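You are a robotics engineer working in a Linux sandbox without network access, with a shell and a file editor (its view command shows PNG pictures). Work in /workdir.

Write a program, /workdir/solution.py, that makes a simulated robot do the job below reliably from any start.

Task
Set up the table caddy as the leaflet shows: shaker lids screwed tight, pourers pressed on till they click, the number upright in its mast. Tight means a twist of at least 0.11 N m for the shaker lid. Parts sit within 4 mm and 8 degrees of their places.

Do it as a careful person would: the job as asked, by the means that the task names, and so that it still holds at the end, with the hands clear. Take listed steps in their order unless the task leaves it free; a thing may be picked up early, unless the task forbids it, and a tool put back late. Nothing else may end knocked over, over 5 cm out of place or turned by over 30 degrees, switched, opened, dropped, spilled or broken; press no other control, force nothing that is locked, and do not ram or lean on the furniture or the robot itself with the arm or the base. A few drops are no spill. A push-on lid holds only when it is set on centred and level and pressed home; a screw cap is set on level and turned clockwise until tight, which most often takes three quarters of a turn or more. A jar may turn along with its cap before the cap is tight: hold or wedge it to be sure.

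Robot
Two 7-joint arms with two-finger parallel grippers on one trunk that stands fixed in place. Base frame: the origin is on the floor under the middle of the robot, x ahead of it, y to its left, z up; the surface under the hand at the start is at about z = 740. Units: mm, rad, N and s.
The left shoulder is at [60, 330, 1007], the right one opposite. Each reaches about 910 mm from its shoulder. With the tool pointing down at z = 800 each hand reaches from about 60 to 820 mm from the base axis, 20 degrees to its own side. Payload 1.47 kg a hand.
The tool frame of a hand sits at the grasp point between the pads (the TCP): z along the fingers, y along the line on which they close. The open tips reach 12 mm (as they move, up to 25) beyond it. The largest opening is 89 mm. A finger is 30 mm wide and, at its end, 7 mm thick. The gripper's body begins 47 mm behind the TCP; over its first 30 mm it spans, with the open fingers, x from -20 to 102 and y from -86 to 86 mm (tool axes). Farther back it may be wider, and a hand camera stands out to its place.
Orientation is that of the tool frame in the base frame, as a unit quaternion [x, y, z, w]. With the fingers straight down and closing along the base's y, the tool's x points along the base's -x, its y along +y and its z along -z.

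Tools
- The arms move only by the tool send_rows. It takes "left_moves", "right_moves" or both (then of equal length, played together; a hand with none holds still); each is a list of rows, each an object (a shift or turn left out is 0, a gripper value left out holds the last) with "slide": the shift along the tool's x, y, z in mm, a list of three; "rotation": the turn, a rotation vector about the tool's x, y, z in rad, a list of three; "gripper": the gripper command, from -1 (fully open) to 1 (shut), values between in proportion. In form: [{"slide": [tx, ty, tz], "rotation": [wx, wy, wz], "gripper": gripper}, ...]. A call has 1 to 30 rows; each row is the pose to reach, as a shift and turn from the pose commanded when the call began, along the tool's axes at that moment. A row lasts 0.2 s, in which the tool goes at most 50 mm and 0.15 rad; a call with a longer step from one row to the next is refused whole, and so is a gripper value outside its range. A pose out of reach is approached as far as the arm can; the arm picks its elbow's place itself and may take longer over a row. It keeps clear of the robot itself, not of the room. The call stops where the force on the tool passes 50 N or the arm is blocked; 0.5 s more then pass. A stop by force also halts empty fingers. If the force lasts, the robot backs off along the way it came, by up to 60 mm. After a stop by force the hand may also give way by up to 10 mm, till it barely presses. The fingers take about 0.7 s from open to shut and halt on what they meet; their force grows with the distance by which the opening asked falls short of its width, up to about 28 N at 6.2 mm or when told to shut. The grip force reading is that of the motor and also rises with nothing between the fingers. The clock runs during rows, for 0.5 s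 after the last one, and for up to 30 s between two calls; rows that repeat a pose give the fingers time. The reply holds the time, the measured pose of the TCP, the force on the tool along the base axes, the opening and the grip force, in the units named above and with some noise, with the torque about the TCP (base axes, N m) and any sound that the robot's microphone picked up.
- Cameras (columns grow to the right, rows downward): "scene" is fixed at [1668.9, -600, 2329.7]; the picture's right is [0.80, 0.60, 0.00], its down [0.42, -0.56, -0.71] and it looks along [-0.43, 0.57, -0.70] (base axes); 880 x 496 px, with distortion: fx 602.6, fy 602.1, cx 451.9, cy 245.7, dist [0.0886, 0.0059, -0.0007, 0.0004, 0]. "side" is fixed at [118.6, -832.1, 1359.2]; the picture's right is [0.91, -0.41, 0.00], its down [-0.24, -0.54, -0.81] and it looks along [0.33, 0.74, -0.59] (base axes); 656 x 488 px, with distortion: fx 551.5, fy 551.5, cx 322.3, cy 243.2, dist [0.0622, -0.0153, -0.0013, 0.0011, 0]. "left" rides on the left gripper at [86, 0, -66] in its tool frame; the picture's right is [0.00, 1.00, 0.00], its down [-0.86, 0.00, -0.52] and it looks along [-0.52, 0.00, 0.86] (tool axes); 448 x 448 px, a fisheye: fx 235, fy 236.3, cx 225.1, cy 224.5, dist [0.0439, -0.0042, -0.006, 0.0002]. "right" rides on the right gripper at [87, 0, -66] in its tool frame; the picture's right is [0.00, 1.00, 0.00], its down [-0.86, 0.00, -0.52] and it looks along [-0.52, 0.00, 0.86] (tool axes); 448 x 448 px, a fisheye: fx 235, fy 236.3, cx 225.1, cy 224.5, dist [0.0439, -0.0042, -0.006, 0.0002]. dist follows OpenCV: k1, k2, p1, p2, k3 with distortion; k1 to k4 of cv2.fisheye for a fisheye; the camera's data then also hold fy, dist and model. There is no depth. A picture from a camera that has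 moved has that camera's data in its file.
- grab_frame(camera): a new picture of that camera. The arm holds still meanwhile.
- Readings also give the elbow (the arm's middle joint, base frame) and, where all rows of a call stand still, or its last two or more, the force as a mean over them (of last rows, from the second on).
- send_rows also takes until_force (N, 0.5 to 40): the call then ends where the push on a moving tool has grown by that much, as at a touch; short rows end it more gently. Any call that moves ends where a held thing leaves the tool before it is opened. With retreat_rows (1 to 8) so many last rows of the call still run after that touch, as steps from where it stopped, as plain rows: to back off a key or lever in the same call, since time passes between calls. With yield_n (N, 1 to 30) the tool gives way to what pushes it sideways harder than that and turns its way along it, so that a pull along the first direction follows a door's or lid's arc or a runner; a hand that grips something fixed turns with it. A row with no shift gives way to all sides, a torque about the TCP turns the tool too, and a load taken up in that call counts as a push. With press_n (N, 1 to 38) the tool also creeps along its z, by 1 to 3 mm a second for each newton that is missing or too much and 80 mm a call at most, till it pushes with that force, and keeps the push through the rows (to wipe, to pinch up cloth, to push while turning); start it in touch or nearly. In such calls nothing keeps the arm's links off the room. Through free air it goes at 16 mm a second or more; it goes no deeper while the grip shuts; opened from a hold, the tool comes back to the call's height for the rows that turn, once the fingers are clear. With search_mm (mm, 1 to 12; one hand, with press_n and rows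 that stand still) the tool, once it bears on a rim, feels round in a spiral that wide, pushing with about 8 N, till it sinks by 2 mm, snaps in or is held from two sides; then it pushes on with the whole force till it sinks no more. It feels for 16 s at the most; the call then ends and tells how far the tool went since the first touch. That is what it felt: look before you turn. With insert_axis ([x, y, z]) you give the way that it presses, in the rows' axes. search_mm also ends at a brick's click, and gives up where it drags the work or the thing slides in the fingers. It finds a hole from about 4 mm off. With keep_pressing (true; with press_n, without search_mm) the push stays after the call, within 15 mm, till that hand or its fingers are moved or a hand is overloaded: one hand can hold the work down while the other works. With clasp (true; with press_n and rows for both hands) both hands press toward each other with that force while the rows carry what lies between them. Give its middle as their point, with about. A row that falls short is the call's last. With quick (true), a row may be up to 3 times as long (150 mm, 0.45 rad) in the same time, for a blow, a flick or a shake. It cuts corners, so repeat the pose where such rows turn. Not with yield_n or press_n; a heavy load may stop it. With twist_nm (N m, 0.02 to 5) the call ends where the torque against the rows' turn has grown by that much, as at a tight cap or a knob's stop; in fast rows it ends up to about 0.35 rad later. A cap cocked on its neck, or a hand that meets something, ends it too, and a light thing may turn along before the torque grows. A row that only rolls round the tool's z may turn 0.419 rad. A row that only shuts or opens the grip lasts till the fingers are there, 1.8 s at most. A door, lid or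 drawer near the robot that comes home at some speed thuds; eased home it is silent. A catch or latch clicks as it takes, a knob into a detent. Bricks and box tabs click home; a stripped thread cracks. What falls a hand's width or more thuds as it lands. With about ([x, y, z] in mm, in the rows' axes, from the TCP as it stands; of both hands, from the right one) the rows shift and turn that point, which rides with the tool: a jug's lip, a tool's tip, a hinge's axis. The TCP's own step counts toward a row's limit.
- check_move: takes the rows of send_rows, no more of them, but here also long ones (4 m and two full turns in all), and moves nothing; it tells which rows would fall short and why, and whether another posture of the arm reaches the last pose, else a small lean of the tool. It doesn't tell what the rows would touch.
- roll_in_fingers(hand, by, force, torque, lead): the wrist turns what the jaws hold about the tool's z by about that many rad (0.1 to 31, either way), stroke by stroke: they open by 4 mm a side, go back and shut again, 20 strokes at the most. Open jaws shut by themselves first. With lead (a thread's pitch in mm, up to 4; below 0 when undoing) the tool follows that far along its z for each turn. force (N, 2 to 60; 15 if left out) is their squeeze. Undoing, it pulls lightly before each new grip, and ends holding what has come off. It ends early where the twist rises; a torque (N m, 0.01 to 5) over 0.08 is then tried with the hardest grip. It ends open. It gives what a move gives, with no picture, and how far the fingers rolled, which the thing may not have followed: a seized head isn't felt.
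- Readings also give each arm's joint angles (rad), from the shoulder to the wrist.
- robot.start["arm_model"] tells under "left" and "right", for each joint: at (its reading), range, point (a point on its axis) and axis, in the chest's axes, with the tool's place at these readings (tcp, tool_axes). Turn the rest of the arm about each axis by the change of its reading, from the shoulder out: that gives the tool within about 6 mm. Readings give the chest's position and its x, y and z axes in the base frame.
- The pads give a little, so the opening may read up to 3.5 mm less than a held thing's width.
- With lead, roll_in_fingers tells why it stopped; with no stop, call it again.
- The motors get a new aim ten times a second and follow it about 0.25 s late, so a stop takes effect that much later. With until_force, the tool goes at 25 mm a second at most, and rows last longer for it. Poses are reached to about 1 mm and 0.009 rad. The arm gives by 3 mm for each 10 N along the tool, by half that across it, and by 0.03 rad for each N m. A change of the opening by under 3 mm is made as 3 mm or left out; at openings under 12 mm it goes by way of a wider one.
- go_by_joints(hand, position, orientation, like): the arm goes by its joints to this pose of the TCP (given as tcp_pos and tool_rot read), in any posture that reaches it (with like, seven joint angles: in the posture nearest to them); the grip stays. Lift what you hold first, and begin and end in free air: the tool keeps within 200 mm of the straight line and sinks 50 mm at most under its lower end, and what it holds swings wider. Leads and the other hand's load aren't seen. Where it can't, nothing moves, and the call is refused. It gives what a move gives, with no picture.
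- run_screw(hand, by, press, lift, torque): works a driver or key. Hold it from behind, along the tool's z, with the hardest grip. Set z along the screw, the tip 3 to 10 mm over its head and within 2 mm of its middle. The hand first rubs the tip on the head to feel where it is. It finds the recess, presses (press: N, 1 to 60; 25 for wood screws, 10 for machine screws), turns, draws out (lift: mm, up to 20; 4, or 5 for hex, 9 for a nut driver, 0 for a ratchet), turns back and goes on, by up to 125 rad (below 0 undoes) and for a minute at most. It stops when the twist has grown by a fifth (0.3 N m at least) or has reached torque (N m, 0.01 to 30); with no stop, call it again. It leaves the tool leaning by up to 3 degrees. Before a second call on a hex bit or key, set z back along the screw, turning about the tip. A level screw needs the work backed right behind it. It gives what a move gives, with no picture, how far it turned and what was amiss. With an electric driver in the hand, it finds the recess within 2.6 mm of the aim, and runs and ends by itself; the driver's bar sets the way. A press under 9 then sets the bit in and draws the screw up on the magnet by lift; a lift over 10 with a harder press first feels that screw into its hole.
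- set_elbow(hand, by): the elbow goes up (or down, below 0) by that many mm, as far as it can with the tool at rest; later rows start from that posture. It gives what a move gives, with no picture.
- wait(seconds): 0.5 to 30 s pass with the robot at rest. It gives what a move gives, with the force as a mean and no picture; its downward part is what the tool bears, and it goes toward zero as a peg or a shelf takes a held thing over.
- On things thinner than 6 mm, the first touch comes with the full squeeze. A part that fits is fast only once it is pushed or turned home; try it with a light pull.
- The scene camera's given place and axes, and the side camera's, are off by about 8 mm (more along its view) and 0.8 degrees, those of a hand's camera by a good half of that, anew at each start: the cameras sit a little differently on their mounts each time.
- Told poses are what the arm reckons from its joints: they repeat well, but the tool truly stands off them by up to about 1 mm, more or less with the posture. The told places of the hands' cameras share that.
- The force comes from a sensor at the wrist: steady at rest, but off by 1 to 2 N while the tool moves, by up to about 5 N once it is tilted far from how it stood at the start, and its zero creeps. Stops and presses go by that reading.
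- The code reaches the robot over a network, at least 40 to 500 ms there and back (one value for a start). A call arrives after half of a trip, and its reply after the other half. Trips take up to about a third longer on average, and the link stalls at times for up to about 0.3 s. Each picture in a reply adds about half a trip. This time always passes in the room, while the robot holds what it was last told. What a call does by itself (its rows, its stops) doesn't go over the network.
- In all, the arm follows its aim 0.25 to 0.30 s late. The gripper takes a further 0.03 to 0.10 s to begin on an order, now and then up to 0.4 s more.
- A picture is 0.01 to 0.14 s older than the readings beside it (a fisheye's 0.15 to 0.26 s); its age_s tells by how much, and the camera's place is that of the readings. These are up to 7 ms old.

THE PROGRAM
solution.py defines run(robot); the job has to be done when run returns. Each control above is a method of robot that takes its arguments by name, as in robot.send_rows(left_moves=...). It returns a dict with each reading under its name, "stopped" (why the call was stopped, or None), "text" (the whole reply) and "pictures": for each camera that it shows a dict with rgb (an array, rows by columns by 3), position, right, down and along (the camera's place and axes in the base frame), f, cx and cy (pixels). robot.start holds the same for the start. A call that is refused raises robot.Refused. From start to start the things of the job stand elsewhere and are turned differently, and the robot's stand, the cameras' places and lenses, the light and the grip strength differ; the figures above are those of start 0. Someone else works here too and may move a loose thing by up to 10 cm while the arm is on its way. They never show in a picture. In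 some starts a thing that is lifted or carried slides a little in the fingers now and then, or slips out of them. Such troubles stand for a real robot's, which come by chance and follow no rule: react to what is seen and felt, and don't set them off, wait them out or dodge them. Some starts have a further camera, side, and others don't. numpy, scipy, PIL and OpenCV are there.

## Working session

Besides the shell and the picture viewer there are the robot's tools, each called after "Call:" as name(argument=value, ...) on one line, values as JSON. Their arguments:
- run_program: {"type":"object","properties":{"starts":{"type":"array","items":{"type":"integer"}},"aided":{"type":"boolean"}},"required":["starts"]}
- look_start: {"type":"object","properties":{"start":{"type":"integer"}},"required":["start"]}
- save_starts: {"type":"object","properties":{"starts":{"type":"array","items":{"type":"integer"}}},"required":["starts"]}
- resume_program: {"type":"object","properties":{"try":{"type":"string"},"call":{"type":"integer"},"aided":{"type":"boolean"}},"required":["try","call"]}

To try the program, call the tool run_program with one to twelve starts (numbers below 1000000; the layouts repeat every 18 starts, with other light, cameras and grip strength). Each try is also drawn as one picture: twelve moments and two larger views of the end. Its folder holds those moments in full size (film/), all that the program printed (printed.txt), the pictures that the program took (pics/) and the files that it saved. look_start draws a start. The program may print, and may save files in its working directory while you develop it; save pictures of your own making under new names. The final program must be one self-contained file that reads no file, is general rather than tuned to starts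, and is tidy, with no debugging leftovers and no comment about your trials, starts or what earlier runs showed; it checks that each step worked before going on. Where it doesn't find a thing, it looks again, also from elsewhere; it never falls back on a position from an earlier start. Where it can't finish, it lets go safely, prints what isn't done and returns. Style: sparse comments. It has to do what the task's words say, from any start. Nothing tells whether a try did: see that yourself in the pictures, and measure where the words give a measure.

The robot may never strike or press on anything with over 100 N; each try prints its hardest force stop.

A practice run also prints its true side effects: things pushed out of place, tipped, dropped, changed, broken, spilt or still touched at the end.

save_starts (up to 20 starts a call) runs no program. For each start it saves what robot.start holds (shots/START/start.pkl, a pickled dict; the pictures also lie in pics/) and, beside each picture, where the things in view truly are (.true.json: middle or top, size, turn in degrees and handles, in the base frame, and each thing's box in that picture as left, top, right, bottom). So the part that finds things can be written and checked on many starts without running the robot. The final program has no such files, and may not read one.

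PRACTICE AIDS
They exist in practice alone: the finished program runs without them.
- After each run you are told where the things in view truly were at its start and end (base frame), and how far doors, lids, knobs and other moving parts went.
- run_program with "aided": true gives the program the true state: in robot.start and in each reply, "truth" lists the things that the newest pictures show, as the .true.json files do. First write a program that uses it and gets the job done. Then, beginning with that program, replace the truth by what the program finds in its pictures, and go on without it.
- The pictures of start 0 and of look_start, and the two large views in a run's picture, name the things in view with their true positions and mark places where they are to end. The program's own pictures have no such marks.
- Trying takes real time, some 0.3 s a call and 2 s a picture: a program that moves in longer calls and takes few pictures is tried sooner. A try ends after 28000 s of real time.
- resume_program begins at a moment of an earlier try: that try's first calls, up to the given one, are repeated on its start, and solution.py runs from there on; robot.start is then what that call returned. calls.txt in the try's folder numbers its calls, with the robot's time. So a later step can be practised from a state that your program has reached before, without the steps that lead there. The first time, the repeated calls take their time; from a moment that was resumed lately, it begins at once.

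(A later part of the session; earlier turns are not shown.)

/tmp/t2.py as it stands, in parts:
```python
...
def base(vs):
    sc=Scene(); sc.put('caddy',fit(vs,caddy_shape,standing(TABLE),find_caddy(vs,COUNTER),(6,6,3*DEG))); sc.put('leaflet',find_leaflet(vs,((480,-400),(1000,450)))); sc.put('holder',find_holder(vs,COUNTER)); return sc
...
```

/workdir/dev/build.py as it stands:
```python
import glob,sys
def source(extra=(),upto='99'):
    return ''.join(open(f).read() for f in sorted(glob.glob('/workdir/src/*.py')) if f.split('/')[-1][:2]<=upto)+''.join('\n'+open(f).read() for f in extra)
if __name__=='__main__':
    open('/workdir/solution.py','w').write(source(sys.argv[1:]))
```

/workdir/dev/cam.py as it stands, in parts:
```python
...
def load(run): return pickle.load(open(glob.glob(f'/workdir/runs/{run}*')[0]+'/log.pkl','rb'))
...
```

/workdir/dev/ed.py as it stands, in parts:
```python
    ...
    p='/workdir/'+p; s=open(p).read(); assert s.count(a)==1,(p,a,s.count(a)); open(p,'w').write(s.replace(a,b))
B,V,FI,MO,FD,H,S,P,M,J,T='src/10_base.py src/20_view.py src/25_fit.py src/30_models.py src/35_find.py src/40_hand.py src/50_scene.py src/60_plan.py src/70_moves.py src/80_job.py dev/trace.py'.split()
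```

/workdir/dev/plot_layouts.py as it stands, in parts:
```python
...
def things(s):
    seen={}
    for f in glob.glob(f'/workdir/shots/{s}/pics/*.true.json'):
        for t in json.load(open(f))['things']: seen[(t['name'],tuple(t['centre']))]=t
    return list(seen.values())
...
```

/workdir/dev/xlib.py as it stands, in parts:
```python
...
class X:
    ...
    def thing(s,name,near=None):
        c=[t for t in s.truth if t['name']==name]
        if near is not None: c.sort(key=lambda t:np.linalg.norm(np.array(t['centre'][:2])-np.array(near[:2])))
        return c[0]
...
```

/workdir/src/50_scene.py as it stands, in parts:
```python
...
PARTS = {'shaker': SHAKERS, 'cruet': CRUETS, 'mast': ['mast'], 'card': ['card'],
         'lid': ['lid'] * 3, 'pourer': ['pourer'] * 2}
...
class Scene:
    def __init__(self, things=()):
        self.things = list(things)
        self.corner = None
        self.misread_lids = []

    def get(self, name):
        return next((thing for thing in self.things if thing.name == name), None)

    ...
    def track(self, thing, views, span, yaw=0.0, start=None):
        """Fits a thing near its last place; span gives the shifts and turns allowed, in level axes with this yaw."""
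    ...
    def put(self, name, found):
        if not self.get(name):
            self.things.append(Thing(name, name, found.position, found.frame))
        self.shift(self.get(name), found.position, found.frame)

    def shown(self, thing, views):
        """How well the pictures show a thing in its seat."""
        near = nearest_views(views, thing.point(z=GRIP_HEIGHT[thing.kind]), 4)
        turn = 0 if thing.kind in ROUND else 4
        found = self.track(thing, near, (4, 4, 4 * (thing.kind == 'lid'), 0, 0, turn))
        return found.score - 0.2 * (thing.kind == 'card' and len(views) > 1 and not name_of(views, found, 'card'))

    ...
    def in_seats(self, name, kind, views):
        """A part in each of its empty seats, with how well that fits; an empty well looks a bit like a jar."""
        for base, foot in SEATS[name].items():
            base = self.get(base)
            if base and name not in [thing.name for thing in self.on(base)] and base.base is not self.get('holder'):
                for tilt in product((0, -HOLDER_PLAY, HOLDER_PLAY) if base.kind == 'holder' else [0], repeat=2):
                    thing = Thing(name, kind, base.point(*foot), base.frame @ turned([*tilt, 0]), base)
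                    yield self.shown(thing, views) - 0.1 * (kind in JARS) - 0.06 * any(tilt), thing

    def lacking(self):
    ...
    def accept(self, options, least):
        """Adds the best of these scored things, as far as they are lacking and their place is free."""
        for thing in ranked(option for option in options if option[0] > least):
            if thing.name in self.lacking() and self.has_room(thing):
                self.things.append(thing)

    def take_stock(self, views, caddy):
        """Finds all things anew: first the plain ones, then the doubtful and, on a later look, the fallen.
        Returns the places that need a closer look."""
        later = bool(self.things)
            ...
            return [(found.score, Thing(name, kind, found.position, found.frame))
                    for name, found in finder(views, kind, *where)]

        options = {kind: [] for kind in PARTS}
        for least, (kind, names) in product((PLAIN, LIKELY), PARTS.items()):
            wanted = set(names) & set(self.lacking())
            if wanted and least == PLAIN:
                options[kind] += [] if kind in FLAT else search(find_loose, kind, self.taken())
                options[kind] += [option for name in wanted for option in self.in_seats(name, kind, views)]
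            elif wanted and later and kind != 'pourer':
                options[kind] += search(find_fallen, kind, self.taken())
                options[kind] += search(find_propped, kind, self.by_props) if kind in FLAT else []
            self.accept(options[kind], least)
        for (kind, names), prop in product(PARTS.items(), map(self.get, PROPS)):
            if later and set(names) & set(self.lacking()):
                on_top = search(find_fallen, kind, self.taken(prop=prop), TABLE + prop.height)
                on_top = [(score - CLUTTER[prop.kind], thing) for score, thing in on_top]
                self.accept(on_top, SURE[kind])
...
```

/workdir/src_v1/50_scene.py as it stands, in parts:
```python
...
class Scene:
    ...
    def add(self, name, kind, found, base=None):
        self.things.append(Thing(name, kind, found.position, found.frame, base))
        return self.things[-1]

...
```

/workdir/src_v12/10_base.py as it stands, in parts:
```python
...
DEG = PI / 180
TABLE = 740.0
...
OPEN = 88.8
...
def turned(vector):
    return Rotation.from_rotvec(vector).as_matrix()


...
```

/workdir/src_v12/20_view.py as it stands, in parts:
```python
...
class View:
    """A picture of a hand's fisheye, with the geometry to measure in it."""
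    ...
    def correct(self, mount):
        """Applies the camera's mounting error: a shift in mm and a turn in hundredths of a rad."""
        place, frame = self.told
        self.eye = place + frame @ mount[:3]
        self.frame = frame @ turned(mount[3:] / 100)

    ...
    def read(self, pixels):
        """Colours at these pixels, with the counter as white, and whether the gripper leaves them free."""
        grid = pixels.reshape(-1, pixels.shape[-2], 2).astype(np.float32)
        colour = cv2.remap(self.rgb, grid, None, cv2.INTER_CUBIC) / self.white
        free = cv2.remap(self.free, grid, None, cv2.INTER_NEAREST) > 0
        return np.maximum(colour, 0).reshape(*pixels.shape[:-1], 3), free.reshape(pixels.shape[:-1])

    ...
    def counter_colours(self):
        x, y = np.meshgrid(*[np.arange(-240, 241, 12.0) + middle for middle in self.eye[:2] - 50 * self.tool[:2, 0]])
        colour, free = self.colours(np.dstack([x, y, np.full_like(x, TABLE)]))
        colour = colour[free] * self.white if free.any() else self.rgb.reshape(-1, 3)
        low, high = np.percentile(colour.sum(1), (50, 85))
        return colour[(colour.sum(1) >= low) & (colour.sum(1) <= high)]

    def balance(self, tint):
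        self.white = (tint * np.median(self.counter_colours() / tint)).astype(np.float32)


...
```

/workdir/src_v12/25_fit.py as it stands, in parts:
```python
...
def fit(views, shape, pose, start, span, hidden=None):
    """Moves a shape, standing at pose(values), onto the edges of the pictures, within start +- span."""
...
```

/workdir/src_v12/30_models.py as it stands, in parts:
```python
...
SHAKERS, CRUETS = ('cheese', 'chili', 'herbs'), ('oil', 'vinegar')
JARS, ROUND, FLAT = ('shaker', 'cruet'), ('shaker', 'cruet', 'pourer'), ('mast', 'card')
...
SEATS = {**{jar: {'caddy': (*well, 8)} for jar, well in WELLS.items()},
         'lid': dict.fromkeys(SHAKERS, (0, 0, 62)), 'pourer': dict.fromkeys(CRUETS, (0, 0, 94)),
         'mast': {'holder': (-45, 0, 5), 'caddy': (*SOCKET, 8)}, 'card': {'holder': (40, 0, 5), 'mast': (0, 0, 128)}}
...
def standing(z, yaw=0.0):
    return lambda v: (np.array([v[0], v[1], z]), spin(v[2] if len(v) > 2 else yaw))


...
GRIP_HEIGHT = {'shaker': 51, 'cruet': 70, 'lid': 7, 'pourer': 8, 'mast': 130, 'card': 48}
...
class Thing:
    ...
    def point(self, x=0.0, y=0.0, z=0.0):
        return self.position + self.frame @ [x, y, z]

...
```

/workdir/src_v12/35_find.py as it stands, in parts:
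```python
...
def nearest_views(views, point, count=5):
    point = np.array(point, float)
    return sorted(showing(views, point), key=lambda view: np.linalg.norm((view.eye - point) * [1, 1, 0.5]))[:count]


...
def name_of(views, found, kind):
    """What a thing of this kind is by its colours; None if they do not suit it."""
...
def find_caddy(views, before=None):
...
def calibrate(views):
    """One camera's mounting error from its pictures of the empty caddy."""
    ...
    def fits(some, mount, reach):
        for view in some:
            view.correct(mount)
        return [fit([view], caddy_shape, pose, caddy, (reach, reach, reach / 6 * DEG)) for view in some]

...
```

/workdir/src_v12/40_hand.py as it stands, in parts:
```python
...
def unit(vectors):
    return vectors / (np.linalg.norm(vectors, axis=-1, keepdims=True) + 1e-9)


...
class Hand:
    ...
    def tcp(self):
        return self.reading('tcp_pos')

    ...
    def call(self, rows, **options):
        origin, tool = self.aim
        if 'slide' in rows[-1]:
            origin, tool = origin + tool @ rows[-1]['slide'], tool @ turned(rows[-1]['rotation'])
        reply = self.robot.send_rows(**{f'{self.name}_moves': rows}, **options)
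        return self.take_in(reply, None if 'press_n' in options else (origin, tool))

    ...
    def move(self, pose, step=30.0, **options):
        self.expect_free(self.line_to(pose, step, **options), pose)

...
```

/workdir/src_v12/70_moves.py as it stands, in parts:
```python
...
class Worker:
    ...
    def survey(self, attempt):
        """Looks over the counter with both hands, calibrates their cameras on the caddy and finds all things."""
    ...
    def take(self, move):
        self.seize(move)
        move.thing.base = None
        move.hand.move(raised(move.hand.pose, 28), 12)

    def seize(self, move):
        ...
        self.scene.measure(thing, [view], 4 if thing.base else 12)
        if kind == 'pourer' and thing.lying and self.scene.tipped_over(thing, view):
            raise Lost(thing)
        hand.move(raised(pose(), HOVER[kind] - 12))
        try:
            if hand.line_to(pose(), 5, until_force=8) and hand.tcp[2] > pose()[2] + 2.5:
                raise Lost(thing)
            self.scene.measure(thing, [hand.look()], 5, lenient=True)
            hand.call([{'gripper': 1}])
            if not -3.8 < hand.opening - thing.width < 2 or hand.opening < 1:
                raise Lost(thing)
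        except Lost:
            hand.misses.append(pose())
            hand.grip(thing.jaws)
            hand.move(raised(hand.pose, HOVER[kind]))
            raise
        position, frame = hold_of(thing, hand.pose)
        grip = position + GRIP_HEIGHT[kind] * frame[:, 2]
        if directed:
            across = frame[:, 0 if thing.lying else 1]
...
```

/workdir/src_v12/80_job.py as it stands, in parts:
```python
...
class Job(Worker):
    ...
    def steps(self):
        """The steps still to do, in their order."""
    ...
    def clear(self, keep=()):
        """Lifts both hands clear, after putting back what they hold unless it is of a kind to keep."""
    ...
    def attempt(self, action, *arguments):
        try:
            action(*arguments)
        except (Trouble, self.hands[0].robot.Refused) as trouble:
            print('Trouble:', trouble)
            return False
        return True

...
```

```bash
cd /workdir/dev && cat > clean.py <<'EOF'
from f import *
import json,glob,os
from PIL import Image
def cam_in_tool(run,name):
    j=json.load(open(f'/workdir/runs/{run}/000_{name}.json'))
    return j
def cviews(run):
    out=[]
    fs=sorted(glob.glob(f'/workdir/runs/{run}/pics/*.png'),key=lambda f:int(os.path.basename(f).split('_')[0]))
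    C=np.array([[0,1,0],[-0.857,0,-0.515],[-0.515,0,0.857]]).T
    for f in fs:
        n,name=os.path.basename(f)[:-4].split('_')
        if int(n)==0: continue
        p=json.load(open(f[:-4]+'.json')); p['rgb']=np.array(Image.open(f).convert('RGB'))
        fr=np.array([p['right'],p['down'],p['along']]).T
        tool=Rotation.from_matrix(fr@C.T).as_matrix(); tcp=np.array(p['position'])-tool@[86,0,-66]
        v=View(p,tcp,tool,OPEN,np.zeros(6)); v.n,v.name=int(n),name; out.append(v)
    for name,sl in (('left',slice(1,7)),('right',slice(7,13))):
        vs=out[sl]; tint=np.median(unit(np.vstack([v.counter_colours() for v in vs])),0)
        for v in out:
            if v.name==name: v.balance(tint)
        m=calibrate(vs)
        for v in out:
            if v.name==name: v.correct(m)
    return out
EOF
cat > /tmp/w.py <<'EOF'
from clean import *
V=cviews('074_start218')
def sel(a,b): return [v for v in V if a<=v.n<=b]
for a,b in (19,81),(117,172),(117,224),(235,289),(235,331),(344,400),(499,560):
    vs=sel(a,b); c=fit(vs,caddy_shape,standing(TABLE),np.array([580,44,3*DEG]),(6,6,3*DEG))
    sc=Scene(); sc.put('caddy',c); cad=sc.get('caddy'); o=[]
    for kind in JARS:
        for name in PARTS[kind]:
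            t=Thing(name,kind,cad.point(*SEATS[name]['caddy']),cad.frame,cad)
            near=nearest_views(vs,t.point(z=GRIP_HEIGHT[kind]),4)
            o.append('%s %.2f %.2f %s'%(name,sc.shown(t,vs),sc.track(t,nearest_views(vs,t.point(z=60),8),(4,4,0,0,0,0)).score,[round(sc.shown(t,[v]),2) for v in near]))
    print(a,b,len(vs),*o,sep='\n   ')
EOF
time PYTHONPATH=.:$PYTHONPATH python3 /tmp/w.py; grep -n "def nearest_views" -A8 ../src/*.py | cut -d- -f3-; grep -n "def name_of" -A22 ../src/35_find.py
```

```text
19
   81
   12
   cheese 0.35 0.32 [np.float64(0.5), np.float64(0.34), np.float64(0.37), np.float64(0.44)]
   chili 0.44 0.37 [np.float64(0.58), np.float64(0.57), np.float64(0.39), np.float64(0.5)]
   herbs 0.41 0.37 [np.float64(0.4), np.float64(0.41), np.float64(0.57), np.float64(0.51)]
   oil 0.33 0.27 [np.float64(0.45), np.float64(0.31), np.float64(0.37), np.float64(0.27)]
   vinegar 0.36 0.29 [np.float64(0.38), np.float64(0.4), np.float64(0.43), np.float64(0.37)]
117
   172
   12
   cheese 0.41 0.36 [np.float64(0.59), np.float64(0.38), np.float64(0.51), np.float64(0.49)]
   chili 0.41 0.36 [np.float64(0.64), np.float64(0.39), np.float64(0.56), np.float64(0.49)]
   herbs 0.40 0.37 [np.float64(0.46), np.float64(0.44), np.float64(0.4), np.float64(0.43)]
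   oil 0.32 0.27 [np.float64(0.49), np.float64(0.51), np.float64(0.39), np.float64(0.39)]
   vinegar 0.33 0.29 [np.float64(0.38), np.float64(0.43), np.float64(0.41), np.float64(0.41)]
117
   224
   24
   cheese 0.36 0.34 [np.float64(0.39), np.float64(0.36), np.float64(0.41), np.float64(0.4)]
   chili 0.32 0.30 [np.float64(0.45), np.float64(0.67), np.float64(0.31), np.float64(0.39)]
   herbs 0.35 0.32 [np.float64(0.59), np.float64(0.42), np.float64(0.53), np.float64(0.44)]
   oil 0.31 0.28 [np.float64(0.34), np.float64(0.49), np.float64(0.51), np.float64(0.39)]
   vinegar 0.29 0.25 [np.float64(0.38), np.float64(0.35), np.float64(0.33), np.float64(0.36)]
235
   289
   12
   cheese 0.44 0.33 [np.float64(0.53), np.float64(0.64), np.float64(0.6), np.float64(0.52)]
   chili 0.49 0.42 [np.float64(0.53), np.float64(0.66), np.float64(0.58), np.float64(0.43)]
   herbs 0.38 0.35 [np.float64(0.44), np.float64(0.44), np.float64(0.39), np.float64(0.4)]
   oil 0.30 0.28 [np.float64(0.46), np.float64(0.39), np.float64(0.43), np.float64(0.32)]
   vinegar 0.31 0.31 [np.float64(0.38), np.float64(0.42), np.float64(0.4), np.float64(0.41)]
235
   331
   18
   cheese 0.36 0.35 [np.float64(0.54), np.float64(0.64), np.float64(0.26), np.float64(0.6)]
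   chili 0.44 0.47 [np.float64(0.6), np.float64(0.32), np.float64(0.56), np.float64(0.53)]
   herbs 0.30 0.34 [np.float64(0.27), np.float64(0.24), np.float64(0.75), np.float64(0.44)]
   oil 0.30 0.29 [np.float64(0.46), np.float64(0.39), np.float64(0.42), np.float64(0.32)]
   vinegar 0.24 0.27 [np.float64(0.25), np.float64(0.3), np.float64(0.38), np.float64(0.43)]
344
   400
   13
   cheese 0.39 0.35 [np.float64(0.56), np.float64(0.36), np.float64(0.47), np.float64(0.47)]
   chili 0.47 0.53 [np.float64(0.49), np.float64(0.52), np.float64(0.51), np.float64(0.42)]
   herbs 0.40 0.35 [np.float64(0.44), np.float64(0.43), np.float64(0.59), np.float64(0.37)]
   oil 0.34 0.30 [np.float64(0.47), np.float64(0.5), np.float64(0.42), np.float64(0.39)]
   vinegar 0.36 0.29 [np.float64(0.37), np.float64(0.44), np.float64(0.4), np.float64(0.39)]
499
   560
   13
   cheese 0.39 0.36 [np.float64(0.58), np.float64(0.36), np.float64(0.49), np.float64(0.48)]
   chili 0.52 0.57 [np.float64(0.56), np.float64(0.53), np.float64(0.48), np.float64(0.63)]
   herbs 0.55 0.57 [np.float64(0.6), np.float64(0.52), np.float64(0.54), np.float64(0.6)]
   oil 0.34 0.30 [np.float64(0.46), np.float64(0.48), np.float64(0.4), np.float64(0.37)]
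   vinegar 0.33 0.30 [np.float64(0.31), np.float64(0.42), np.float64(0.39), np.float64(0.39)]
../src/35_find.py:21:def nearest_views(views, point, count=5):
    point = np.array(point, float)
    return sorted(showing(views, point), key=lambda view: np.linalg.norm((view.eye - point) * [1, 1, 0.5]))[:count]


def jar_name(views, jar, kind):
    """Tells a jar by the colour of its label, in the pictures that face it best."""
    radius, heights = {'shaker': (24, (26, 29, 43, 46)), 'cruet': (21, (37, 40, 61, 64))}[kind]
    middle = jar.position + np.mean(heights) * jar.frame[:, 2]
63:def name_of(views, found, kind):
64-    """What a thing of this kind is by its colours; None if they do not suit it."""
65-    if kind in JARS:
66-        return jar_name(views, found, kind)
67-    if kind == 'mast':
68-        post = line((0, 0, 10), (0, 0, 135))[:, 0]
69-        return kind if share(nearest_views(views, found.position), found, post, black) > 0.5 else None
70-    if kind == 'card':
71-        return kind if any(shows_print(view, found) for view in nearest_views(views, found.position)) else None
72-    return kind
73-
74-
75-def darkness(view, spots):
76-    """How much darker spots on a lid are than the metal on both sides of them, and where the picture can tell."""
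77-    colour, free = view.colours(np.array([spots] + [spots + 4.2 * heading(k * PI / 3) for k in range(6)]))
78-    shade = np.log(colour.mean(-1) + 0.1)
79-    return (shade[1:4] + shade[4:]).min(0) / 2 - shade[0], free.all(0) & ~view.glare(colour[0])
80-
81-
82-def hole_depth(views, found):
83-    depth, telling = np.hstack([darkness(view, found.position + LID_HOLES @ found.frame.T) for view in views])
84-    return np.median(depth[telling > 0]) if telling.sum() > 3 else 0.07
85-
real	0m19.558s
user	0m22.517s
sys	0m1.022s
```

```bash
cd /workdir/dev && sed -n 26,62p ../src/35_find.py; cat > /tmp/w.py <<'EOF'
from clean import *
def sv(V):
    """surveys: runs of 7 left + 6 right high views"""
    out=[]
    for i in range(len(V)-12):
        w=V[i:i+13]
        if [v.name for v in w]==['left']*7+['right']*6 and all(v.tcp[2]>975 for v in w): out.append(w[1:])
    return out
for run in sys.argv[1:]:
  V=cviews(run)
  for vs in sv(V):
    c=fit(vs,caddy_shape,standing(TABLE),find_caddy(vs,None),(6,6,3*DEG))
    sc=Scene(); sc.put('caddy',c); cad=sc.get('caddy'); o=[]
    for kind in JARS:
        for name in PARTS[kind]:
            t=Thing(name,kind,cad.point(*SEATS[name]['caddy']),cad.frame,cad)
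            near=nearest_views(vs,t.point(z=GRIP_HEIGHT[kind]),4)
            f=sc.track(t,near,(4,4,0,0,0,0))
            o.append('%s %.2f %s'%(name,f.score,name_of(vs,f,kind)))
    print(run,vs[0].n,*o,sep=' | ')
EOF
time PYTHONPATH=.:$PYTHONPATH python3 /tmp/w.py 074_start218 074_start212 074_start213 074_start211
```

```text
def jar_name(views, jar, kind):
    """Tells a jar by the colour of its label, in the pictures that face it best."""
    radius, heights = {'shaker': (24, (26, 29, 43, 46)), 'cruet': (21, (37, 40, 61, 64))}[kind]
    middle = jar.position + np.mean(heights) * jar.frame[:, 2]

    def size(view):
        eye = (view.eye - middle) @ jar.frame
        return np.hypot(*eye[:2]) / (eye @ eye)

    samples = [np.zeros((1, 3))]
    for view in sorted(showing(views, middle), key=size)[-5:]:
        eye = (view.eye - middle) @ jar.frame
        near_side = radius * heading(np.arctan2(eye[1], eye[0]) + np.linspace(-0.7, 0.7, 9))
        colour, free = view.colours(jar.position + np.vstack([near_side + z * UP for z in heights]) @ jar.frame.T)
        samples.append(colour[free])
    colour = np.median(np.vstack(samples), 0)
    red, yellow, light = redness(colour), yellowness(colour), colour.mean()
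    if kind == 'cruet':
        return 'oil' if yellow > 0.6 else 'vinegar' if red > 0.25 and light < 0.42 else None
    return 'chili' if red > 0.4 else 'herbs' if red < -0.16 else 'cheese' if light > 0.36 and yellow < 0.3 else None


def share(views, found, points, test):
    """The share of a thing's points whose colour passes the test."""
    colours = (view.colours(found.position + points @ found.frame.T) for view in views)
    passed = np.hstack([test(colour)[free] for colour, free in colours])
    return passed.sum() / max(len(passed), 1)


def shows_print(view, card):
    """Whether a picture shows the card's red band over its pale face."""
    bands = [line((-26, y, 55), (26, y, 55))[:, 0] for y in (-2.5, -1.5, 1.5, 2.5)]
    margins = np.vstack([line((x, 0, 22), (x, 0, 44))[:, 0] for x in (-25, -22, 22, 25)])
    red = max(share([view], card, band, lambda colour: redness(colour) > 0.2) for band in bands)
    return red > 0.5 and share([view], card, margins, lambda colour: colour.mean(-1) > 0.5) > 0.4


074_start218 | 19 | cheese 0.35 cheese | chili 0.44 cheese | herbs 0.41 None | oil 0.33 vinegar | vinegar 0.35 vinegar
074_start218 | 117 | cheese 0.41 None | chili 0.41 None | herbs 0.40 None | oil 0.32 None | vinegar 0.33 vinegar
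074_start218 | 235 | cheese 0.44 cheese | chili 0.49 cheese | herbs 0.38 None | oil 0.30 vinegar | vinegar 0.31 vinegar
074_start218 | 348 | cheese 0.39 None | chili 0.49 chili | herbs 0.35 None | oil 0.34 None | vinegar 0.34 vinegar
074_start218 | 499 | cheese 0.39 None | chili 0.52 chili | herbs 0.55 herbs | oil 0.34 None | vinegar 0.33 vinegar
074_start218 | 623 | cheese 0.43 cheese | chili 0.47 chili | herbs 0.49 herbs | oil 0.31 vinegar | vinegar 0.33 vinegar
074_start218 | 748 | cheese 0.35 cheese | chili 0.46 chili | herbs 0.50 herbs | oil 0.32 vinegar | vinegar 0.34 None
074_start218 | 871 | cheese 0.40 None | chili 0.51 chili | herbs 0.53 herbs | oil 0.33 None | vinegar 0.33 vinegar
074_start218 | 994 | cheese 0.45 cheese | chili 0.47 chili | herbs 0.53 herbs | oil 0.30 vinegar | vinegar 0.33 vinegar
074_start218 | 1117 | cheese 0.35 cheese | chili 0.44 chili | herbs 0.49 herbs | oil 0.35 vinegar | vinegar 0.34 None
074_start218 | 1203 | cheese 0.40 None | chili 0.52 chili | herbs 0.55 herbs | oil 0.34 None | vinegar 0.33 vinegar
074_start212 | 25 | cheese 0.36 None | chili 0.39 None | herbs 0.39 cheese | oil 0.39 vinegar | vinegar 0.36 vinegar
074_start212 | 838 | cheese 0.36 cheese | chili 0.41 chili | herbs 0.47 None | oil 0.46 oil | vinegar 0.54 vinegar
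074_start212 | 943 | cheese 0.44 cheese | chili 0.37 cheese | herbs 0.44 herbs | oil 0.49 oil | vinegar 0.53 vinegar
074_start212 | 1053 | cheese 0.39 cheese | chili 0.37 chili | herbs 0.45 None | oil 0.47 oil | vinegar 0.55 vinegar
074_start213 | 24 | cheese 0.34 cheese | chili 0.42 None | herbs 0.37 cheese | oil 0.37 vinegar | vinegar 0.32 vinegar
074_start213 | 144 | cheese 0.62 cheese | chili 0.39 cheese | herbs 0.43 None | oil 0.29 vinegar | vinegar 0.33 vinegar
074_start211 | 24 | cheese 0.39 None | chili 0.38 None | herbs 0.38 None | oil 0.34 None | vinegar 0.27 None
074_start211 | 733 | cheese 0.47 cheese | chili 0.47 chili | herbs 0.50 herbs | oil 0.47 oil | vinegar 0.45 vinegar
real	1m52.775s
user	2m3.015s
sys	0m3.225s
```

```bash
cd /workdir && grep -n "class Thing" -B2 -A62 src/*.py | cut -d- -f3- ; grep -n "seated" src/*.py; cat src/60_plan.py
```

```text
@dataclass(eq=False)
src/30_models.py:161:class Thing:
    name: str
    kind: str
    position: np.ndarray
    frame: np.ndarray
    base: object = None
    closed: bool = False

    @property
    def pitch(self):
        """The angle of the rest that is nearest to how it is now."""
        return max(RESTS.get(self.kind, [0]), key=lambda pitch: -abs(np.cos(pitch * DEG) - self.frame[2, 2]))

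    @property
    def seated(self):
        return bool(self.base) and self.base.kind != 'holder'

    @property
    def lying(self):
        return 0 < self.pitch < 180

    @property
    def height(self):
        return SOLIDS[self.kind][-1][4]

    @property
    def propped(self):
        """Whether a loose part is higher than it would rest on the counter."""
        rest = TABLE + RESTS[self.kind][self.pitch] + self.height / 2 * np.cos(self.pitch * DEG)
        return not self.base and self.point(z=self.height / 2)[2] > rest + 3

    @property
    def yaw(self):
        way = self.frame[:, 2 if self.lying else 0]
        return np.arctan2(way[1], way[0])

    @property
    def width(self):
        """Between the jaws; a flat thing that lies is gripped by its ends."""
        return 2 * SOLIDS[self.kind][-1][0] if self.kind in FLAT and self.lying else WIDTHS[self.kind]

    @property
    def sway(self):
        """The offset of the grip of a thing that leans sideways in its slot; the shutting jaws set it upright."""
        across = heading(self.yaw + PI / 2)
        return GRIP_HEIGHT[self.kind] * (self.frame[:, 2] @ across) * across

    @property
    def jaws(self):
        return min(self.width + (24 if self.kind in FLAT else 19) + 2 * np.linalg.norm(self.sway), OPEN)

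    def point(self, x=0.0, y=0.0, z=0.0):
        return self.position + self.frame @ [x, y, z]

    def distance(self, points):
        local = (points - self.point(y=40 if self.kind == 'leaflet' else 0)) @ self.frame
        x, y, z = np.abs(local[..., 0]), np.abs(local[..., 1]), local[..., 2]
        distances = [beyond(beyond(x - length + radius, y - width + radius) - radius, np.maximum(low - z, z - high))
                     for length, width, radius, low, high in SOLIDS[self.kind]]
        return np.min(distances, 0)


def beyond(a, b):
src/30_models.py:175:    def seated(self):
src/50_scene.py:168:        """Fits the seated card with one corner free to ride up on the end of the slot."""
src/50_scene.py:204:        self.things = [thing for thing in self.things if thing.seated or thing.kind not in PARTS]
src/60_plan.py:89:        rolls, seated = hand.posture(poses)[2], strain[:, :2].max(1) + crowded[:, :2].max(1)
src/60_plan.py:90:        onward = [np.where(np.abs(rolls - np.roll(rolls, k)) < PI, np.roll(seated, k), np.inf)
src/80_job.py:58:            seated = self.feel_in(hand, pose) and self.scene.still_there(caddy, hand.look())
src/80_job.py:59:            if seated or goal.base.kind in JARS and self.holds_fast(hand, free):
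src/80_job.py:278:        seated = {thing.name for thing in self.scene.things if thing.seated}
src/80_job.py:280:        groups = (('{} shaker in its well', self.seat_jar, SHAKERS, seated),
src/80_job.py:282:                  ('{} cruet in its well', self.seat_jar, CRUETS, seated),
src/80_job.py:284:                  ('{} in its socket', self.seat_mast, ['mast'], seated),
src/80_job.py:285:                  ('number {} in the mast', self.slot_card, ['card'], seated))


# ---------------------------------------------------------------- choosing hand and grasp

LEANS = np.array([0, 8, 16, 24, 32, -8, -16]) * DEG
HOVER = {'shaker': 55, 'cruet': 70, 'lid': 45, 'pourer': 50, 'mast': 45, 'card': 45}


@dataclass
class Goal:
    """Where a thing is to go: the place of its foot in a base's axes (or on the counter), and how it may be turned."""
    foot: np.ndarray
    base: object = None
    turns: tuple = ()
    pitch: int = 0
    rise: float = 15.0
    back: float = 0.0
    sweep: int = 0

    @property
    def place(self):
        return self.base.point(*self.foot) if self.base else self.foot

    def yaws(self, hold):
        """The hand's yaws that give the thing one of its turns."""
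        if not self.turns:
            return YAWS
        way = axes(0.0, self.lean(hold)) @ hold[1][:, 2 if self.pitch else 0]
        return np.array(self.turns) + (self.base.yaw if self.base else 0) - np.arctan2(way[1], way[0])

    def lean(self, hold):
        upright = np.arctan2(hold[1][0, 2], -hold[1][2, 2])
        return min(wrap(upright + self.pitch * DEG), wrap(upright - self.pitch * DEG), key=abs)

    def pose(self, hold, yaw):
        yaw, lean = np.broadcast_arrays(yaw, self.lean(hold))
        return np.concatenate([self.place - axes(yaw, lean) @ hold[0], yaw[..., None], lean[..., None]], -1)

    def lookout(self, pose):
        """From where the hand sees both its load and the goal."""
        return shifted(pose, (self.rise + self.back / 2) * UP - self.back * heading(pose[..., 3]))


def grasp(thing, yaw, lean):
    """The tool's pose for gripping a thing; for low things the fingers' lower corners just clear the counter."""
    point = thing.point(z=GRIP_HEIGHT[thing.kind]) - thing.sway
    across, along = 0.0, {'shaker': 4, 'cruet': 4, 'mast': 9, 'card': 13}.get(thing.kind)
    if along is None or thing.pitch:
        pitch, slant = thing.pitch, lean
        if thing.kind == 'lid' and thing.lying:
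            pitch, slant = 0, lean - np.copysign(PI / 2, lean)
        height = RESTS[thing.kind][pitch] + GRIP_HEIGHT[thing.kind] * np.cos(pitch * DEG)
        across = -7 * np.clip(slant / (25 * DEG), -1, 1)
        room = height - min(1.5, height / 3) - (15 - abs(across)) * abs(np.sin(slant))
        along = max(fingertip(thing.width) - room / np.cos(slant), 4)
    yaw, lean = np.broadcast_arrays(yaw, lean)
    return np.concatenate([point - axes(yaw, lean) @ [across, 0, along], yaw[..., None], lean[..., None]], -1)


def pressing(point, yaw, lean):
    """The tool's pose with the lowest edge of the fingertips across a point."""
    place = point - axes(yaw, lean) @ [-15 * np.sign(lean), 0, fingertip(13)]
    return np.stack(np.broadcast_arrays(*np.moveaxis(place, -1, 0), yaw, lean), -1)


def hold_of(thing, pose):
    tool = tool_of(pose)
    return (thing.position - pose[:3]) @ tool, tool.T @ thing.frame


def crowding(gaps):
    things, counter = gaps[..., :-1], gaps[..., -1]
    return np.where((things.min(-1) > 2.5) & (counter > 0), 8 * np.exp(-np.maximum(things, 0) / 6).sum(-1), np.inf)


def pick_costs(hand, poses, opening, hover, things):
    levels = stacked(poses, [0, 25, hover + 25])
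    return hand.strain(levels).max(1) + crowding(hand.gaps(levels, things, opening)).max(1)


def set_costs(hand, width, hold, goal, things):
    """Cost of each of the goal's yaws; with a sweep, of turning on clockwise by so many steps at least."""
    poses = goal.pose(hold, goal.yaws(hold))
    levels = np.stack([poses, raised(poses, 25), raised(poses, goal.rise + 25), goal.lookout(poses)], 1)
    others = [thing for thing in things if thing is not goal.base or thing.kind in ('caddy', 'holder')]
    strain, crowded = hand.strain(levels), crowding(hand.gaps(levels, others, width + 13))
    costs = strain.max(1) + crowded.max(1)
    if goal.sweep:
        rolls, seated = hand.posture(poses)[2], strain[:, :2].max(1) + crowded[:, :2].max(1)
        onward = [np.where(np.abs(rolls - np.roll(rolls, k)) < PI, np.roll(seated, k), np.inf)
                  for k in range(2 * goal.sweep)]
        costs = np.maximum(costs, np.minimum(np.max(onward, 0), np.max(onward[:goal.sweep + 1], 0) + 2.5))
    return costs


def grasp_ways(thing, goal):
    """Leans and yaws at which a thing may be gripped.  A quarter turn is made by leaning one way, then the other;
    of the things that lie, only a pourer goes straight to its seat."""
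    turn = thing.pitch - goal.pitch
    askew = thing.lying and thing.propped and abs(thing.frame[2, 0]) > 0.14
    if askew or turn > 90 or turn and goal.base and thing.kind != 'pourer':
        return []
    on_end = not thing.lying and thing.kind not in FLAT
    if turn == 90:
        leans = (48, 55, 62) + (-28, -35) * (thing.lying and not goal.base)
        ways = [(lean * DEG, PI * (lean > 0)) for lean in leans]
    else:
        ways = product(LEANS, [0]) if on_end else product(np.r_[LEANS, -24 * DEG], (0, PI))
    return [(lean, YAWS if on_end else np.array([thing.yaw + side])) for lean, side in ways]


@dataclass
class Move:
    cost: float
    thing: Thing
    hand: Hand
    yaw: float
    lean: float
    set_yaw: float


def moves(hands, thing, goal, things):
    """All ways of taking a thing to a goal with one grasp, the best first."""
    found = []
    for hand in hands:
        for lean, yaws in grasp_ways(thing, goal):
            poses = grasp(thing, yaws, lean)
            picks = pick_costs(hand, poses, thing.jaws, HOVER[thing.kind], things)
            picks += abs(lean) * (1 if thing.pitch or thing.kind == 'pourer' else 3) + 2 * (lean < -25 * DEG)
            if np.isfinite(picks).any():
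                hold = hold_of(thing, poses[0])
                ends = goal.yaws(hold)
                costs = picks[:, None] + set_costs(hand, thing.width, hold, goal, things)
                costs += 0.2 * np.abs(wrap(yaws[:, None] - ends))
                for pick in np.argsort(costs.min(1))[:9:4]:
                    found.append(Move(costs[pick].min(), thing, hand, yaws[pick], lean, ends[costs[pick].argmin()]))
    return sorted((move for move in found if np.isfinite(move.cost)), key=lambda move: move.cost)


def pushes(hands, thing, things, inland):
    """Ways of pushing a thing to a roomy place with shut fingers, as (cost, hand, start, end), the best first."""
    middle, found = thing.point(z=SOLIDS[thing.kind][0][4] / 2), []
    tip = np.r_[middle[:2], max(middle[2] - 3, TABLE + 3)]
    things = [other for other in things if other.distance(middle) < 450]
    for way, length in product(YAWS, (60, 110, 170)):
        ahead = heading(way)
        track = middle + np.outer(np.linspace(0, length, 12), ahead)
        track[-1, 2] = TABLE + 12
        room = np.min([other.distance(track) for other in things], 0)
        if room.min() < min(room[0], thing.width / 2) - 3 or room[-1] < 35 or inland(track[-1]) < 40:
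            continue
        gain = min(room[-1], 90) / 15 - max(track[-1, 0] - 600, 0) / 40
        for hand, lean, aside in product(hands, np.array([0, 24, 45, -24]) * DEG, (-5, 5)):
            course = tip + aside * heading(way + PI / 2) + np.outer(np.linspace(-30, length - 25, 5), ahead)
            poses = pressing(course[:, None], way + YAWS[::3], lean)
            poses = poses[:, np.isfinite(hand.strain(poses).max(0))]
            costs = hand.strain(poses).max(0) + crowding(hand.gaps(poses, things, 0)).max(0) - gain
            for back in (0, 12, 25, 50) if np.isfinite(costs).any() else ():
                starts = shifted(poses[0], -back * ahead)
                total = costs + pick_costs(hand, starts, 0, 50, things + [thing]) + (length + back) / 80
                found.append((total.min(), hand, starts[total.argmin()], poses[-1, total.argmin()]))
    return sorted((push for push in found if np.isfinite(push[0])), key=lambda push: push[0])
```

```bash
cd /workdir && python3 - <<'EOF'
def rep(p,a,b):
    s=open(p).read(); assert s.count(a)==1,(p,a,s.count(a)); open(p,'w').write(s.replace(a,b))
MO,S,M='src/30_models.py','src/50_scene.py','src/70_moves.py'
rep(MO,"    closed: bool = False\n","    closed: bool = False\n    guessed: bool = False\n")
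rep(MO,"self.base.kind != 'holder'\n","self.base.kind != 'holder' and not self.guessed\n")
rep(S,"        self.misread_lids = []\n","        self.misread_lids, self.empty_wells = [], set()\n")
rep(S,'''"""A part in each of its empty seats, with how well that fits; an empty well looks a bit like a jar."""''',
'''"""A part in each of its empty seats, with how well that fits.  An empty well looks a bit like a jar,
        so a jar there is only a guess till the fingers have had it."""''')
rep(S,"base.frame @ turned([*tilt, 0]), base)\n","base.frame @ turned([*tilt, 0]), base)\n                    thing.guessed = kind in JARS\n")
rep(S,"self.shown(thing, views) - 0.1 * (kind in JARS) -","self.shown(thing, views) - 0.1 * thing.guessed -")
rep(S,"""                self.things.append(thing)

    def take_stock""","""                self.things.append(thing)
                if thing.base:
                    thing.base.guessed = False

    def take_stock""")
rep(S,"""                options[kind] += [option for name in wanted for option in self.in_seats(name, kind, views)]
""","""                for name in wanted - self.empty_wells:
                    options[kind] += self.in_seats(name, kind, views)
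""")
rep(M,"""            hand.call([{'gripper': 1}])
            if not -3.8""","""            hand.call([{'gripper': 1}])
            if thing.guessed and hand.opening < 1:
                self.scene.empty_wells.add(thing.name)
            if not -3.8""")
rep(M,"""        move.thing.base = None
""","""        move.thing.base, move.thing.guessed = None, False
        self.scene.empty_wells.discard(move.thing.name)
""")
EOF
cat > /tmp/x.py <<'EOF'


def run(robot):
    job = Job(robot)
    def part(k):
        job.clear()
        job.survey(k)
        print('found', [(t.name, t.guessed) for t in job.scene.things if t.kind in JARS])
        for _, step, name in job.steps():
            if step == job.seat_jar and name in SHAKERS[:2]:
                step(name)
    for k in range(4):
        if job.attempt(part, k):
            break
        print('empty', job.scene.empty_wells)
    print([t for t, _, _ in job.steps()])
EOF
python3 dev/build.py dev/trace.py /tmp/x.py; awk 'NR>=70 && NR<=125' runs/074_start213/calls.txt | awk '{printf "%s:%s:%s ",$1,$2,substr($4,1,4)}'
```

```text
70:92.2:grab 71:123.3:send 72:124.6:go_b 73:126.0:go_b 74:128.1:go_b 75:129.5:go_b 76:130.9:go_b 77:132.3:go_b 78:133.7:go_b 79:136.7:send 80:136.9:grab 81:139.0:send 82:142.0:send 83:142.1:grab 84:144.1:send 85:145.7:send 86:147.5:send 87:149.2:go_b 88:150.3:go_b 89:154.1:send 90:154.2:grab 91:156.0:send 92:160.2:send 93:160.3:grab 94:161.7:send 95:162.8:send 96:164.7:send 97:164.8:grab 98:166.2:send 99:167.7:send 100:168.9:go_b 101:171.8:send 102:171.9:grab 103:173.9:send 104:175.2:send 105:176.7:go_b 106:178.0:go_b 107:179.3:go_b 108:180.6:go_b 109:181.8:go_b 110:183.3:go_b 111:185.3:go_b 112:186.4:go_b 113:187.6:go_b 114:188.5:send 115:188.6:grab 116:190.9:send 117:192.9:go_b 118:194.2:go_b 119:196.3:send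 120:196.4:grab 121:197.7:send 122:199.6:go_b 123:199.7:grab 124:201.4:go_b 125:203.1:go_b 
```

```bash
cd /workdir && python3 - <<'EOF'
s=open('/tmp/x.py').read()
s=s.replace("        print('found'","""        if k == 0:
            c, cad = job.scene.get('chili'), job.scene.get('caddy')
            job.scene.things.append(Thing('x', 'shaker', c.position, c.frame))
            c.position, c.frame, c.base, c.guessed = cad.point(*SEATS['chili']['caddy']), cad.frame, cad, True
        print('found'""")
open('/tmp/x.py','w').write(s)
EOF
python3 dev/build.py dev/trace.py /tmp/x.py
```

```text
(no output)
```

Call:
resume_program(try="074_start213", call=97)

```text
start 213: the program crashed; ended at 181 s after 13 calls; force stops 0; side effects: none; picture: runs/075_start213/film.png
truly, at the start (base frame, mm): table caddy middle [455.0, -55.0, 756.0], turned -94.0 degrees; cheese shaker middle [445.0, 192.0, 777.0], turned -73.0 degrees; chili shaker middle [328.0, 71.0, 777.0], turned 16.0 degrees; herb shaker middle [492.0, 275.0, 777.0], turned -109.0 degrees; oil cruet middle [486.0, 102.0, 793.0], turned -147.0 degrees; vinegar cruet middle [343.0, 215.0, 793.0], turned -17.0 degrees; number mast middle [516.0, -218.0, 815.0], turned -89.0 degrees; table number card middle [517.0, -303.0, 776.0], turned -89.0 degrees; shaker lid middle [401.0, -390.0, 749.0], turned 31.0 degrees; shaker lid middle [302.0, -307.0, 749.0], turned -113.0 degrees; shaker lid middle [304.0, -43.0, 749.0], turned 73.0 degrees; pourer middle [606.0, -287.0, 755.0], turned -69.0 degrees; pourer middle [373.0, -198.0, 755.0], turned -4.0 degrees; caddy leaflet middle [666.0, 65.0, 873.0], turned -92.0 degrees; number holder middle [517.0, -263.0, 751.0], turned -89.0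 degrees; pump knob middle [440.0, 435.0, 751.0], turned -90.0 degrees
truly, at the end (base frame, mm): table caddy middle [455.0, -55.0, 756.0], turned -94.0 degrees; cheese shaker middle [425.0, 15.0, 785.0], turned -73.0 degrees; chili shaker middle [328.0, 71.0, 777.0], turned 16.0 degrees; herb shaker middle [492.0, 275.0, 777.0], turned -109.0 degrees; oil cruet middle [486.0, 102.0, 793.0], turned -147.0 degrees; vinegar cruet middle [343.0, 215.0, 793.0], turned -17.0 degrees; number mast middle [516.0, -218.0, 815.0], turned -89.0 degrees; table number card middle [517.0, -303.0, 776.0], turned -89.0 degrees; shaker lid middle [401.0, -390.0, 749.0], turned 31.0 degrees; shaker lid middle [302.0, -307.0, 749.0], turned -113.0 degrees; shaker lid middle [304.0, -43.0, 749.0], turned 73.0 degrees; pourer middle [606.0, -287.0, 755.0], turned -69.0 degrees; pourer middle [373.0, -198.0, 755.0], turned -4.0 degrees; caddy leaflet middle [666.0, 65.0, 873.0], turned -92.0 degrees; number holder middle [517.0, -263.0, 751.0], turned -89.0 degrees
Traceback (most recent call last):
  File "solution.py", line 2259, in run
    if job.attempt(part, k):
       ~~~~~~~~~~~^^^^^^^^^
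  File "solution.py", line 2136, in attempt
    action(*arguments)
    ~~~~~~^^^^^^^^^^^^
  File "solution.py", line 2249, in part
    job.survey(k)
    ~~~~~~~~~~^^^
  File "solution.py", line 1562, in survey
    x, y = np.clip(find_caddy([scout.look()], before)[:2], (430, -100), (640, 100))
                               ~~~~~~~~~~^^
  File "solution.py", line 2202, in g
    if after: after(r,*a,**k)
              ~~~~~^^^^^^^^^^
  File "solution.py", line 2209, in _look
    _LOG.append(None); _put(dict(cam=h.name,tag=_S.get('tag',''),pic=_S['pic'],state={k:x for k,x in h.reply.items() if k not in('pictures','truth','text')},truth=_S['truth'],mount=h.mount.copy(),white=v.white))
                                                                     ~~^^^^^^^
KeyError: 'pic'
```

```bash
cd /workdir && python3 - <<'EOF'
s=open('/tmp/x.py').read()
s=s.replace("def run(robot):\n    job = Job(robot)\n","def _work(job):\n")+"\n\nJob.work = _work\n"
open('/tmp/x.py','w').write(s)
EOF
python3 dev/build.py dev/trace.py /tmp/x.py; tail -32 dev/trace.py | cut -c1-200
```

```text
_NM={'caddy':'table caddy','holder':'number holder','mast':'number mast','card':'table number card','lid':'shaker lid','herbs':'herb shaker'}
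def _err(thing,pos,fr,T):
    n=_NM.get(thing.name,thing.name if thing.kind=='pourer' else thing.name+' '+thing.kind); c=[t for t in T or [] if t['name']==n]
    if not c or thing.kind in('leaflet','shelf'): return ''
    mid=pos+fr[:,2]*SOLIDS[thing.kind][-1][4]/2; t=min(c,key=lambda t:np.linalg.norm(mid-t['centre']))
    return f"err {mid-t['centre']} tilt {np.degrees(np.arccos(min(1,fr[2,2]))):.1f}/{t['tilt']}"
def _track(r,sc,thing,views,span,yaw=0.,start=None):
    v=views[-1]; _FITS.append(dict(view=v.index,views=[w.index for w in views],kind=thing.kind,name=thing.name,position=r.position,frame=r.frame,score=r.score,span=span,yaw=yaw,start=(thing.position,t
    if _S.get('quiet'): return
    note('  fit',len(_FITS)-1,thing.name,'v',v.index,span,'score %.2f seen %.2f'%(r.score,r.seen),'d',(r.position-thing.position)@spin(yaw),_err(thing,r.position,r.frame,v.truth))
def _held(r,sc,hand,view,doubt=0):
    _S['quiet']=False; t=hand.held; F=_FITS[-14:]
    note('  HELD',len(_FITS)-13,t.name,'v',view.index,' '.join('%.2f'%f['score'] for f in F[1::2]),'d',(t.position-hand.tcp-hand.tool@hand.first_hold[0])@spin(hand.pose[3]),_err(t,t.position,t.frame,v
_wrap(Scene,'measure_held',_held,lambda *a:_S.update(quiet=True))
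_wrap(Hand,'look',_look); _wrap(Scene,'track',_track)
_wrap(None,'calibrate',lambda r,*a:note('calibrate',r))
_wrap(Scene,'take_stock',lambda r,sc,views,c:note('stock',sc.lacking(),' '.join(f"{t.name}{'*' if t.base else ''}{'/%d'%t.pitch if t.pitch else ''}({t.position[0]:.0f},{t.position[1]:.0f})" for t in s
_wrap(Worker,'seize',None,lambda s,m:note('TAKE',m.thing.name,m.hand.name,'cost %.1f yaw %.0f lean %.0f set %.0f'%(m.cost,*np.degrees([m.yaw,m.lean,m.set_yaw]))))
_wrap(Worker,'works',lambda r,s,m,g:r or note('  no way',m.thing.name,m.hand.name,'cost %.1f yaw %.0f lean %.0f set %.0f'%(m.cost,*np.degrees([m.yaw,m.lean,m.set_yaw]))))
for _n in('seat_jar','screw_lid','press_pourer','seat_mast','slot_card','put_down','bring','tighten','confirm','enter_slot','inspect','draw_tight','press_home','clear','restage','shift_clear','push_cl
    if hasattr(Job,_n): _wrap(Job,_n,None,lambda s,*a,_n=_n,**k:(note('==',_n,*[x if isinstance(x,str) else getattr(x,'name','') for x in a]),_S.update(tag=_n)))
_wrap(Worker,'close_ups',None,lambda s,p:note('== close_ups',*p))
_wrap(Hand,'back_out',None,lambda *a:note('== back_out'))
_wrap(Job,'twist',lambda r,*a:note('  twist %.3f'%r))
def _tinit(s,*a): Exception.__init__(s,*a); _S['quiet']=False; note('TROUBLE',type(s).__name__,getattr(a[0],'name',a[0]) if a else '')
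Trouble.__init__=_tinit
_run=run
def run(robot):
    t=_time.time()
    try: _run(_Proxy(robot))
    except Exception: note(_tb.format_exc()); print('EXC',_tb.format_exc()[-300:])
    finally: note('end real %.0f'%(_time.time()-t)); _pk.dump(_FITS,open('fits.pkl','wb'))
```

Call:
resume_program(try="074_start213", call=97)

```text
start 213: the program ran to its end; ended at 483 s after 201 calls; force stops 0; side effects: none; picture: runs/076_start213/film.png
truly, at the start (base frame, mm): table caddy middle [455.0, -55.0, 756.0], turned -94.0 degrees; cheese shaker middle [445.0, 192.0, 777.0], turned -73.0 degrees; chili shaker middle [328.0, 71.0, 777.0], turned 16.0 degrees; herb shaker middle [492.0, 275.0, 777.0], turned -109.0 degrees; oil cruet middle [486.0, 102.0, 793.0], turned -147.0 degrees; vinegar cruet middle [343.0, 215.0, 793.0], turned -17.0 degrees; number mast middle [516.0, -218.0, 815.0], turned -89.0 degrees; table number card middle [517.0, -303.0, 776.0], turned -89.0 degrees; shaker lid middle [401.0, -390.0, 749.0], turned 31.0 degrees; shaker lid middle [302.0, -307.0, 749.0], turned -113.0 degrees; shaker lid middle [304.0, -43.0, 749.0], turned 73.0 degrees; pourer middle [606.0, -287.0, 755.0], turned -69.0 degrees; pourer middle [373.0, -198.0, 755.0], turned -4.0 degrees; caddy leaflet middle [666.0, 65.0, 873.0], turned -92.0 degrees; number holder middle [517.0, -263.0, 751.0], turned -89.0 degrees; pump knob middle [440.0, 435.0, 751.0], turned -90.0 degrees
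truly, at the end (base frame, mm): table caddy middle [455.0, -55.0, 756.0], turned -94.0 degrees; cheese shaker middle [425.0, 16.0, 785.0], turned -73.0 degrees; chili shaker middle [419.0, -52.0, 785.0], turned -3.0 degrees; herb shaker middle [492.0, 275.0, 777.0], turned -109.0 degrees; oil cruet middle [486.0, 102.0, 793.0], turned -147.0 degrees; vinegar cruet middle [343.0, 215.0, 793.0], turned -17.0 degrees; number mast middle [516.0, -218.0, 815.0], turned -89.0 degrees; table number card middle [517.0, -303.0, 776.0], turned -89.0 degrees; shaker lid middle [401.0, -390.0, 749.0], turned 31.0 degrees; shaker lid middle [302.0, -307.0, 749.0], turned -113.0 degrees; shaker lid middle [304.0, -43.0, 749.0], turned 73.0 degrees; pourer middle [606.0, -287.0, 755.0], turned -69.0 degrees; pourer middle [373.0, -198.0, 755.0], turned -4.0 degrees; number holder middle [517.0, -263.0, 751.0], turned -89.0 degrees; caddy leaflet middle [666.0, 65.0, 873.0], turned -92.0 degrees; portion collar middle [340.0, 480.0, 746.0], turned -90.0 degrees
found [('chili', True), ('herbs', False), ('vinegar', False), ('oil', False), ('cheese', True), ('x', False)]
Trouble: the chili is not where it was
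empty {'chili'}
found [('cheese', False), ('chili', False), ('herbs', False), ('vinegar', False), ('oil', False)]
['herbs shaker in its well', 'lid tight on the cheese', 'lid tight on the chili', 'lid tight on the herbs', 'oil cruet in its well', 'vinegar cruet in its well', 'pourer clicked onto the oil', 'pourer clicked onto the vinegar', 'mast in its socket', 'number card in the mast']
```

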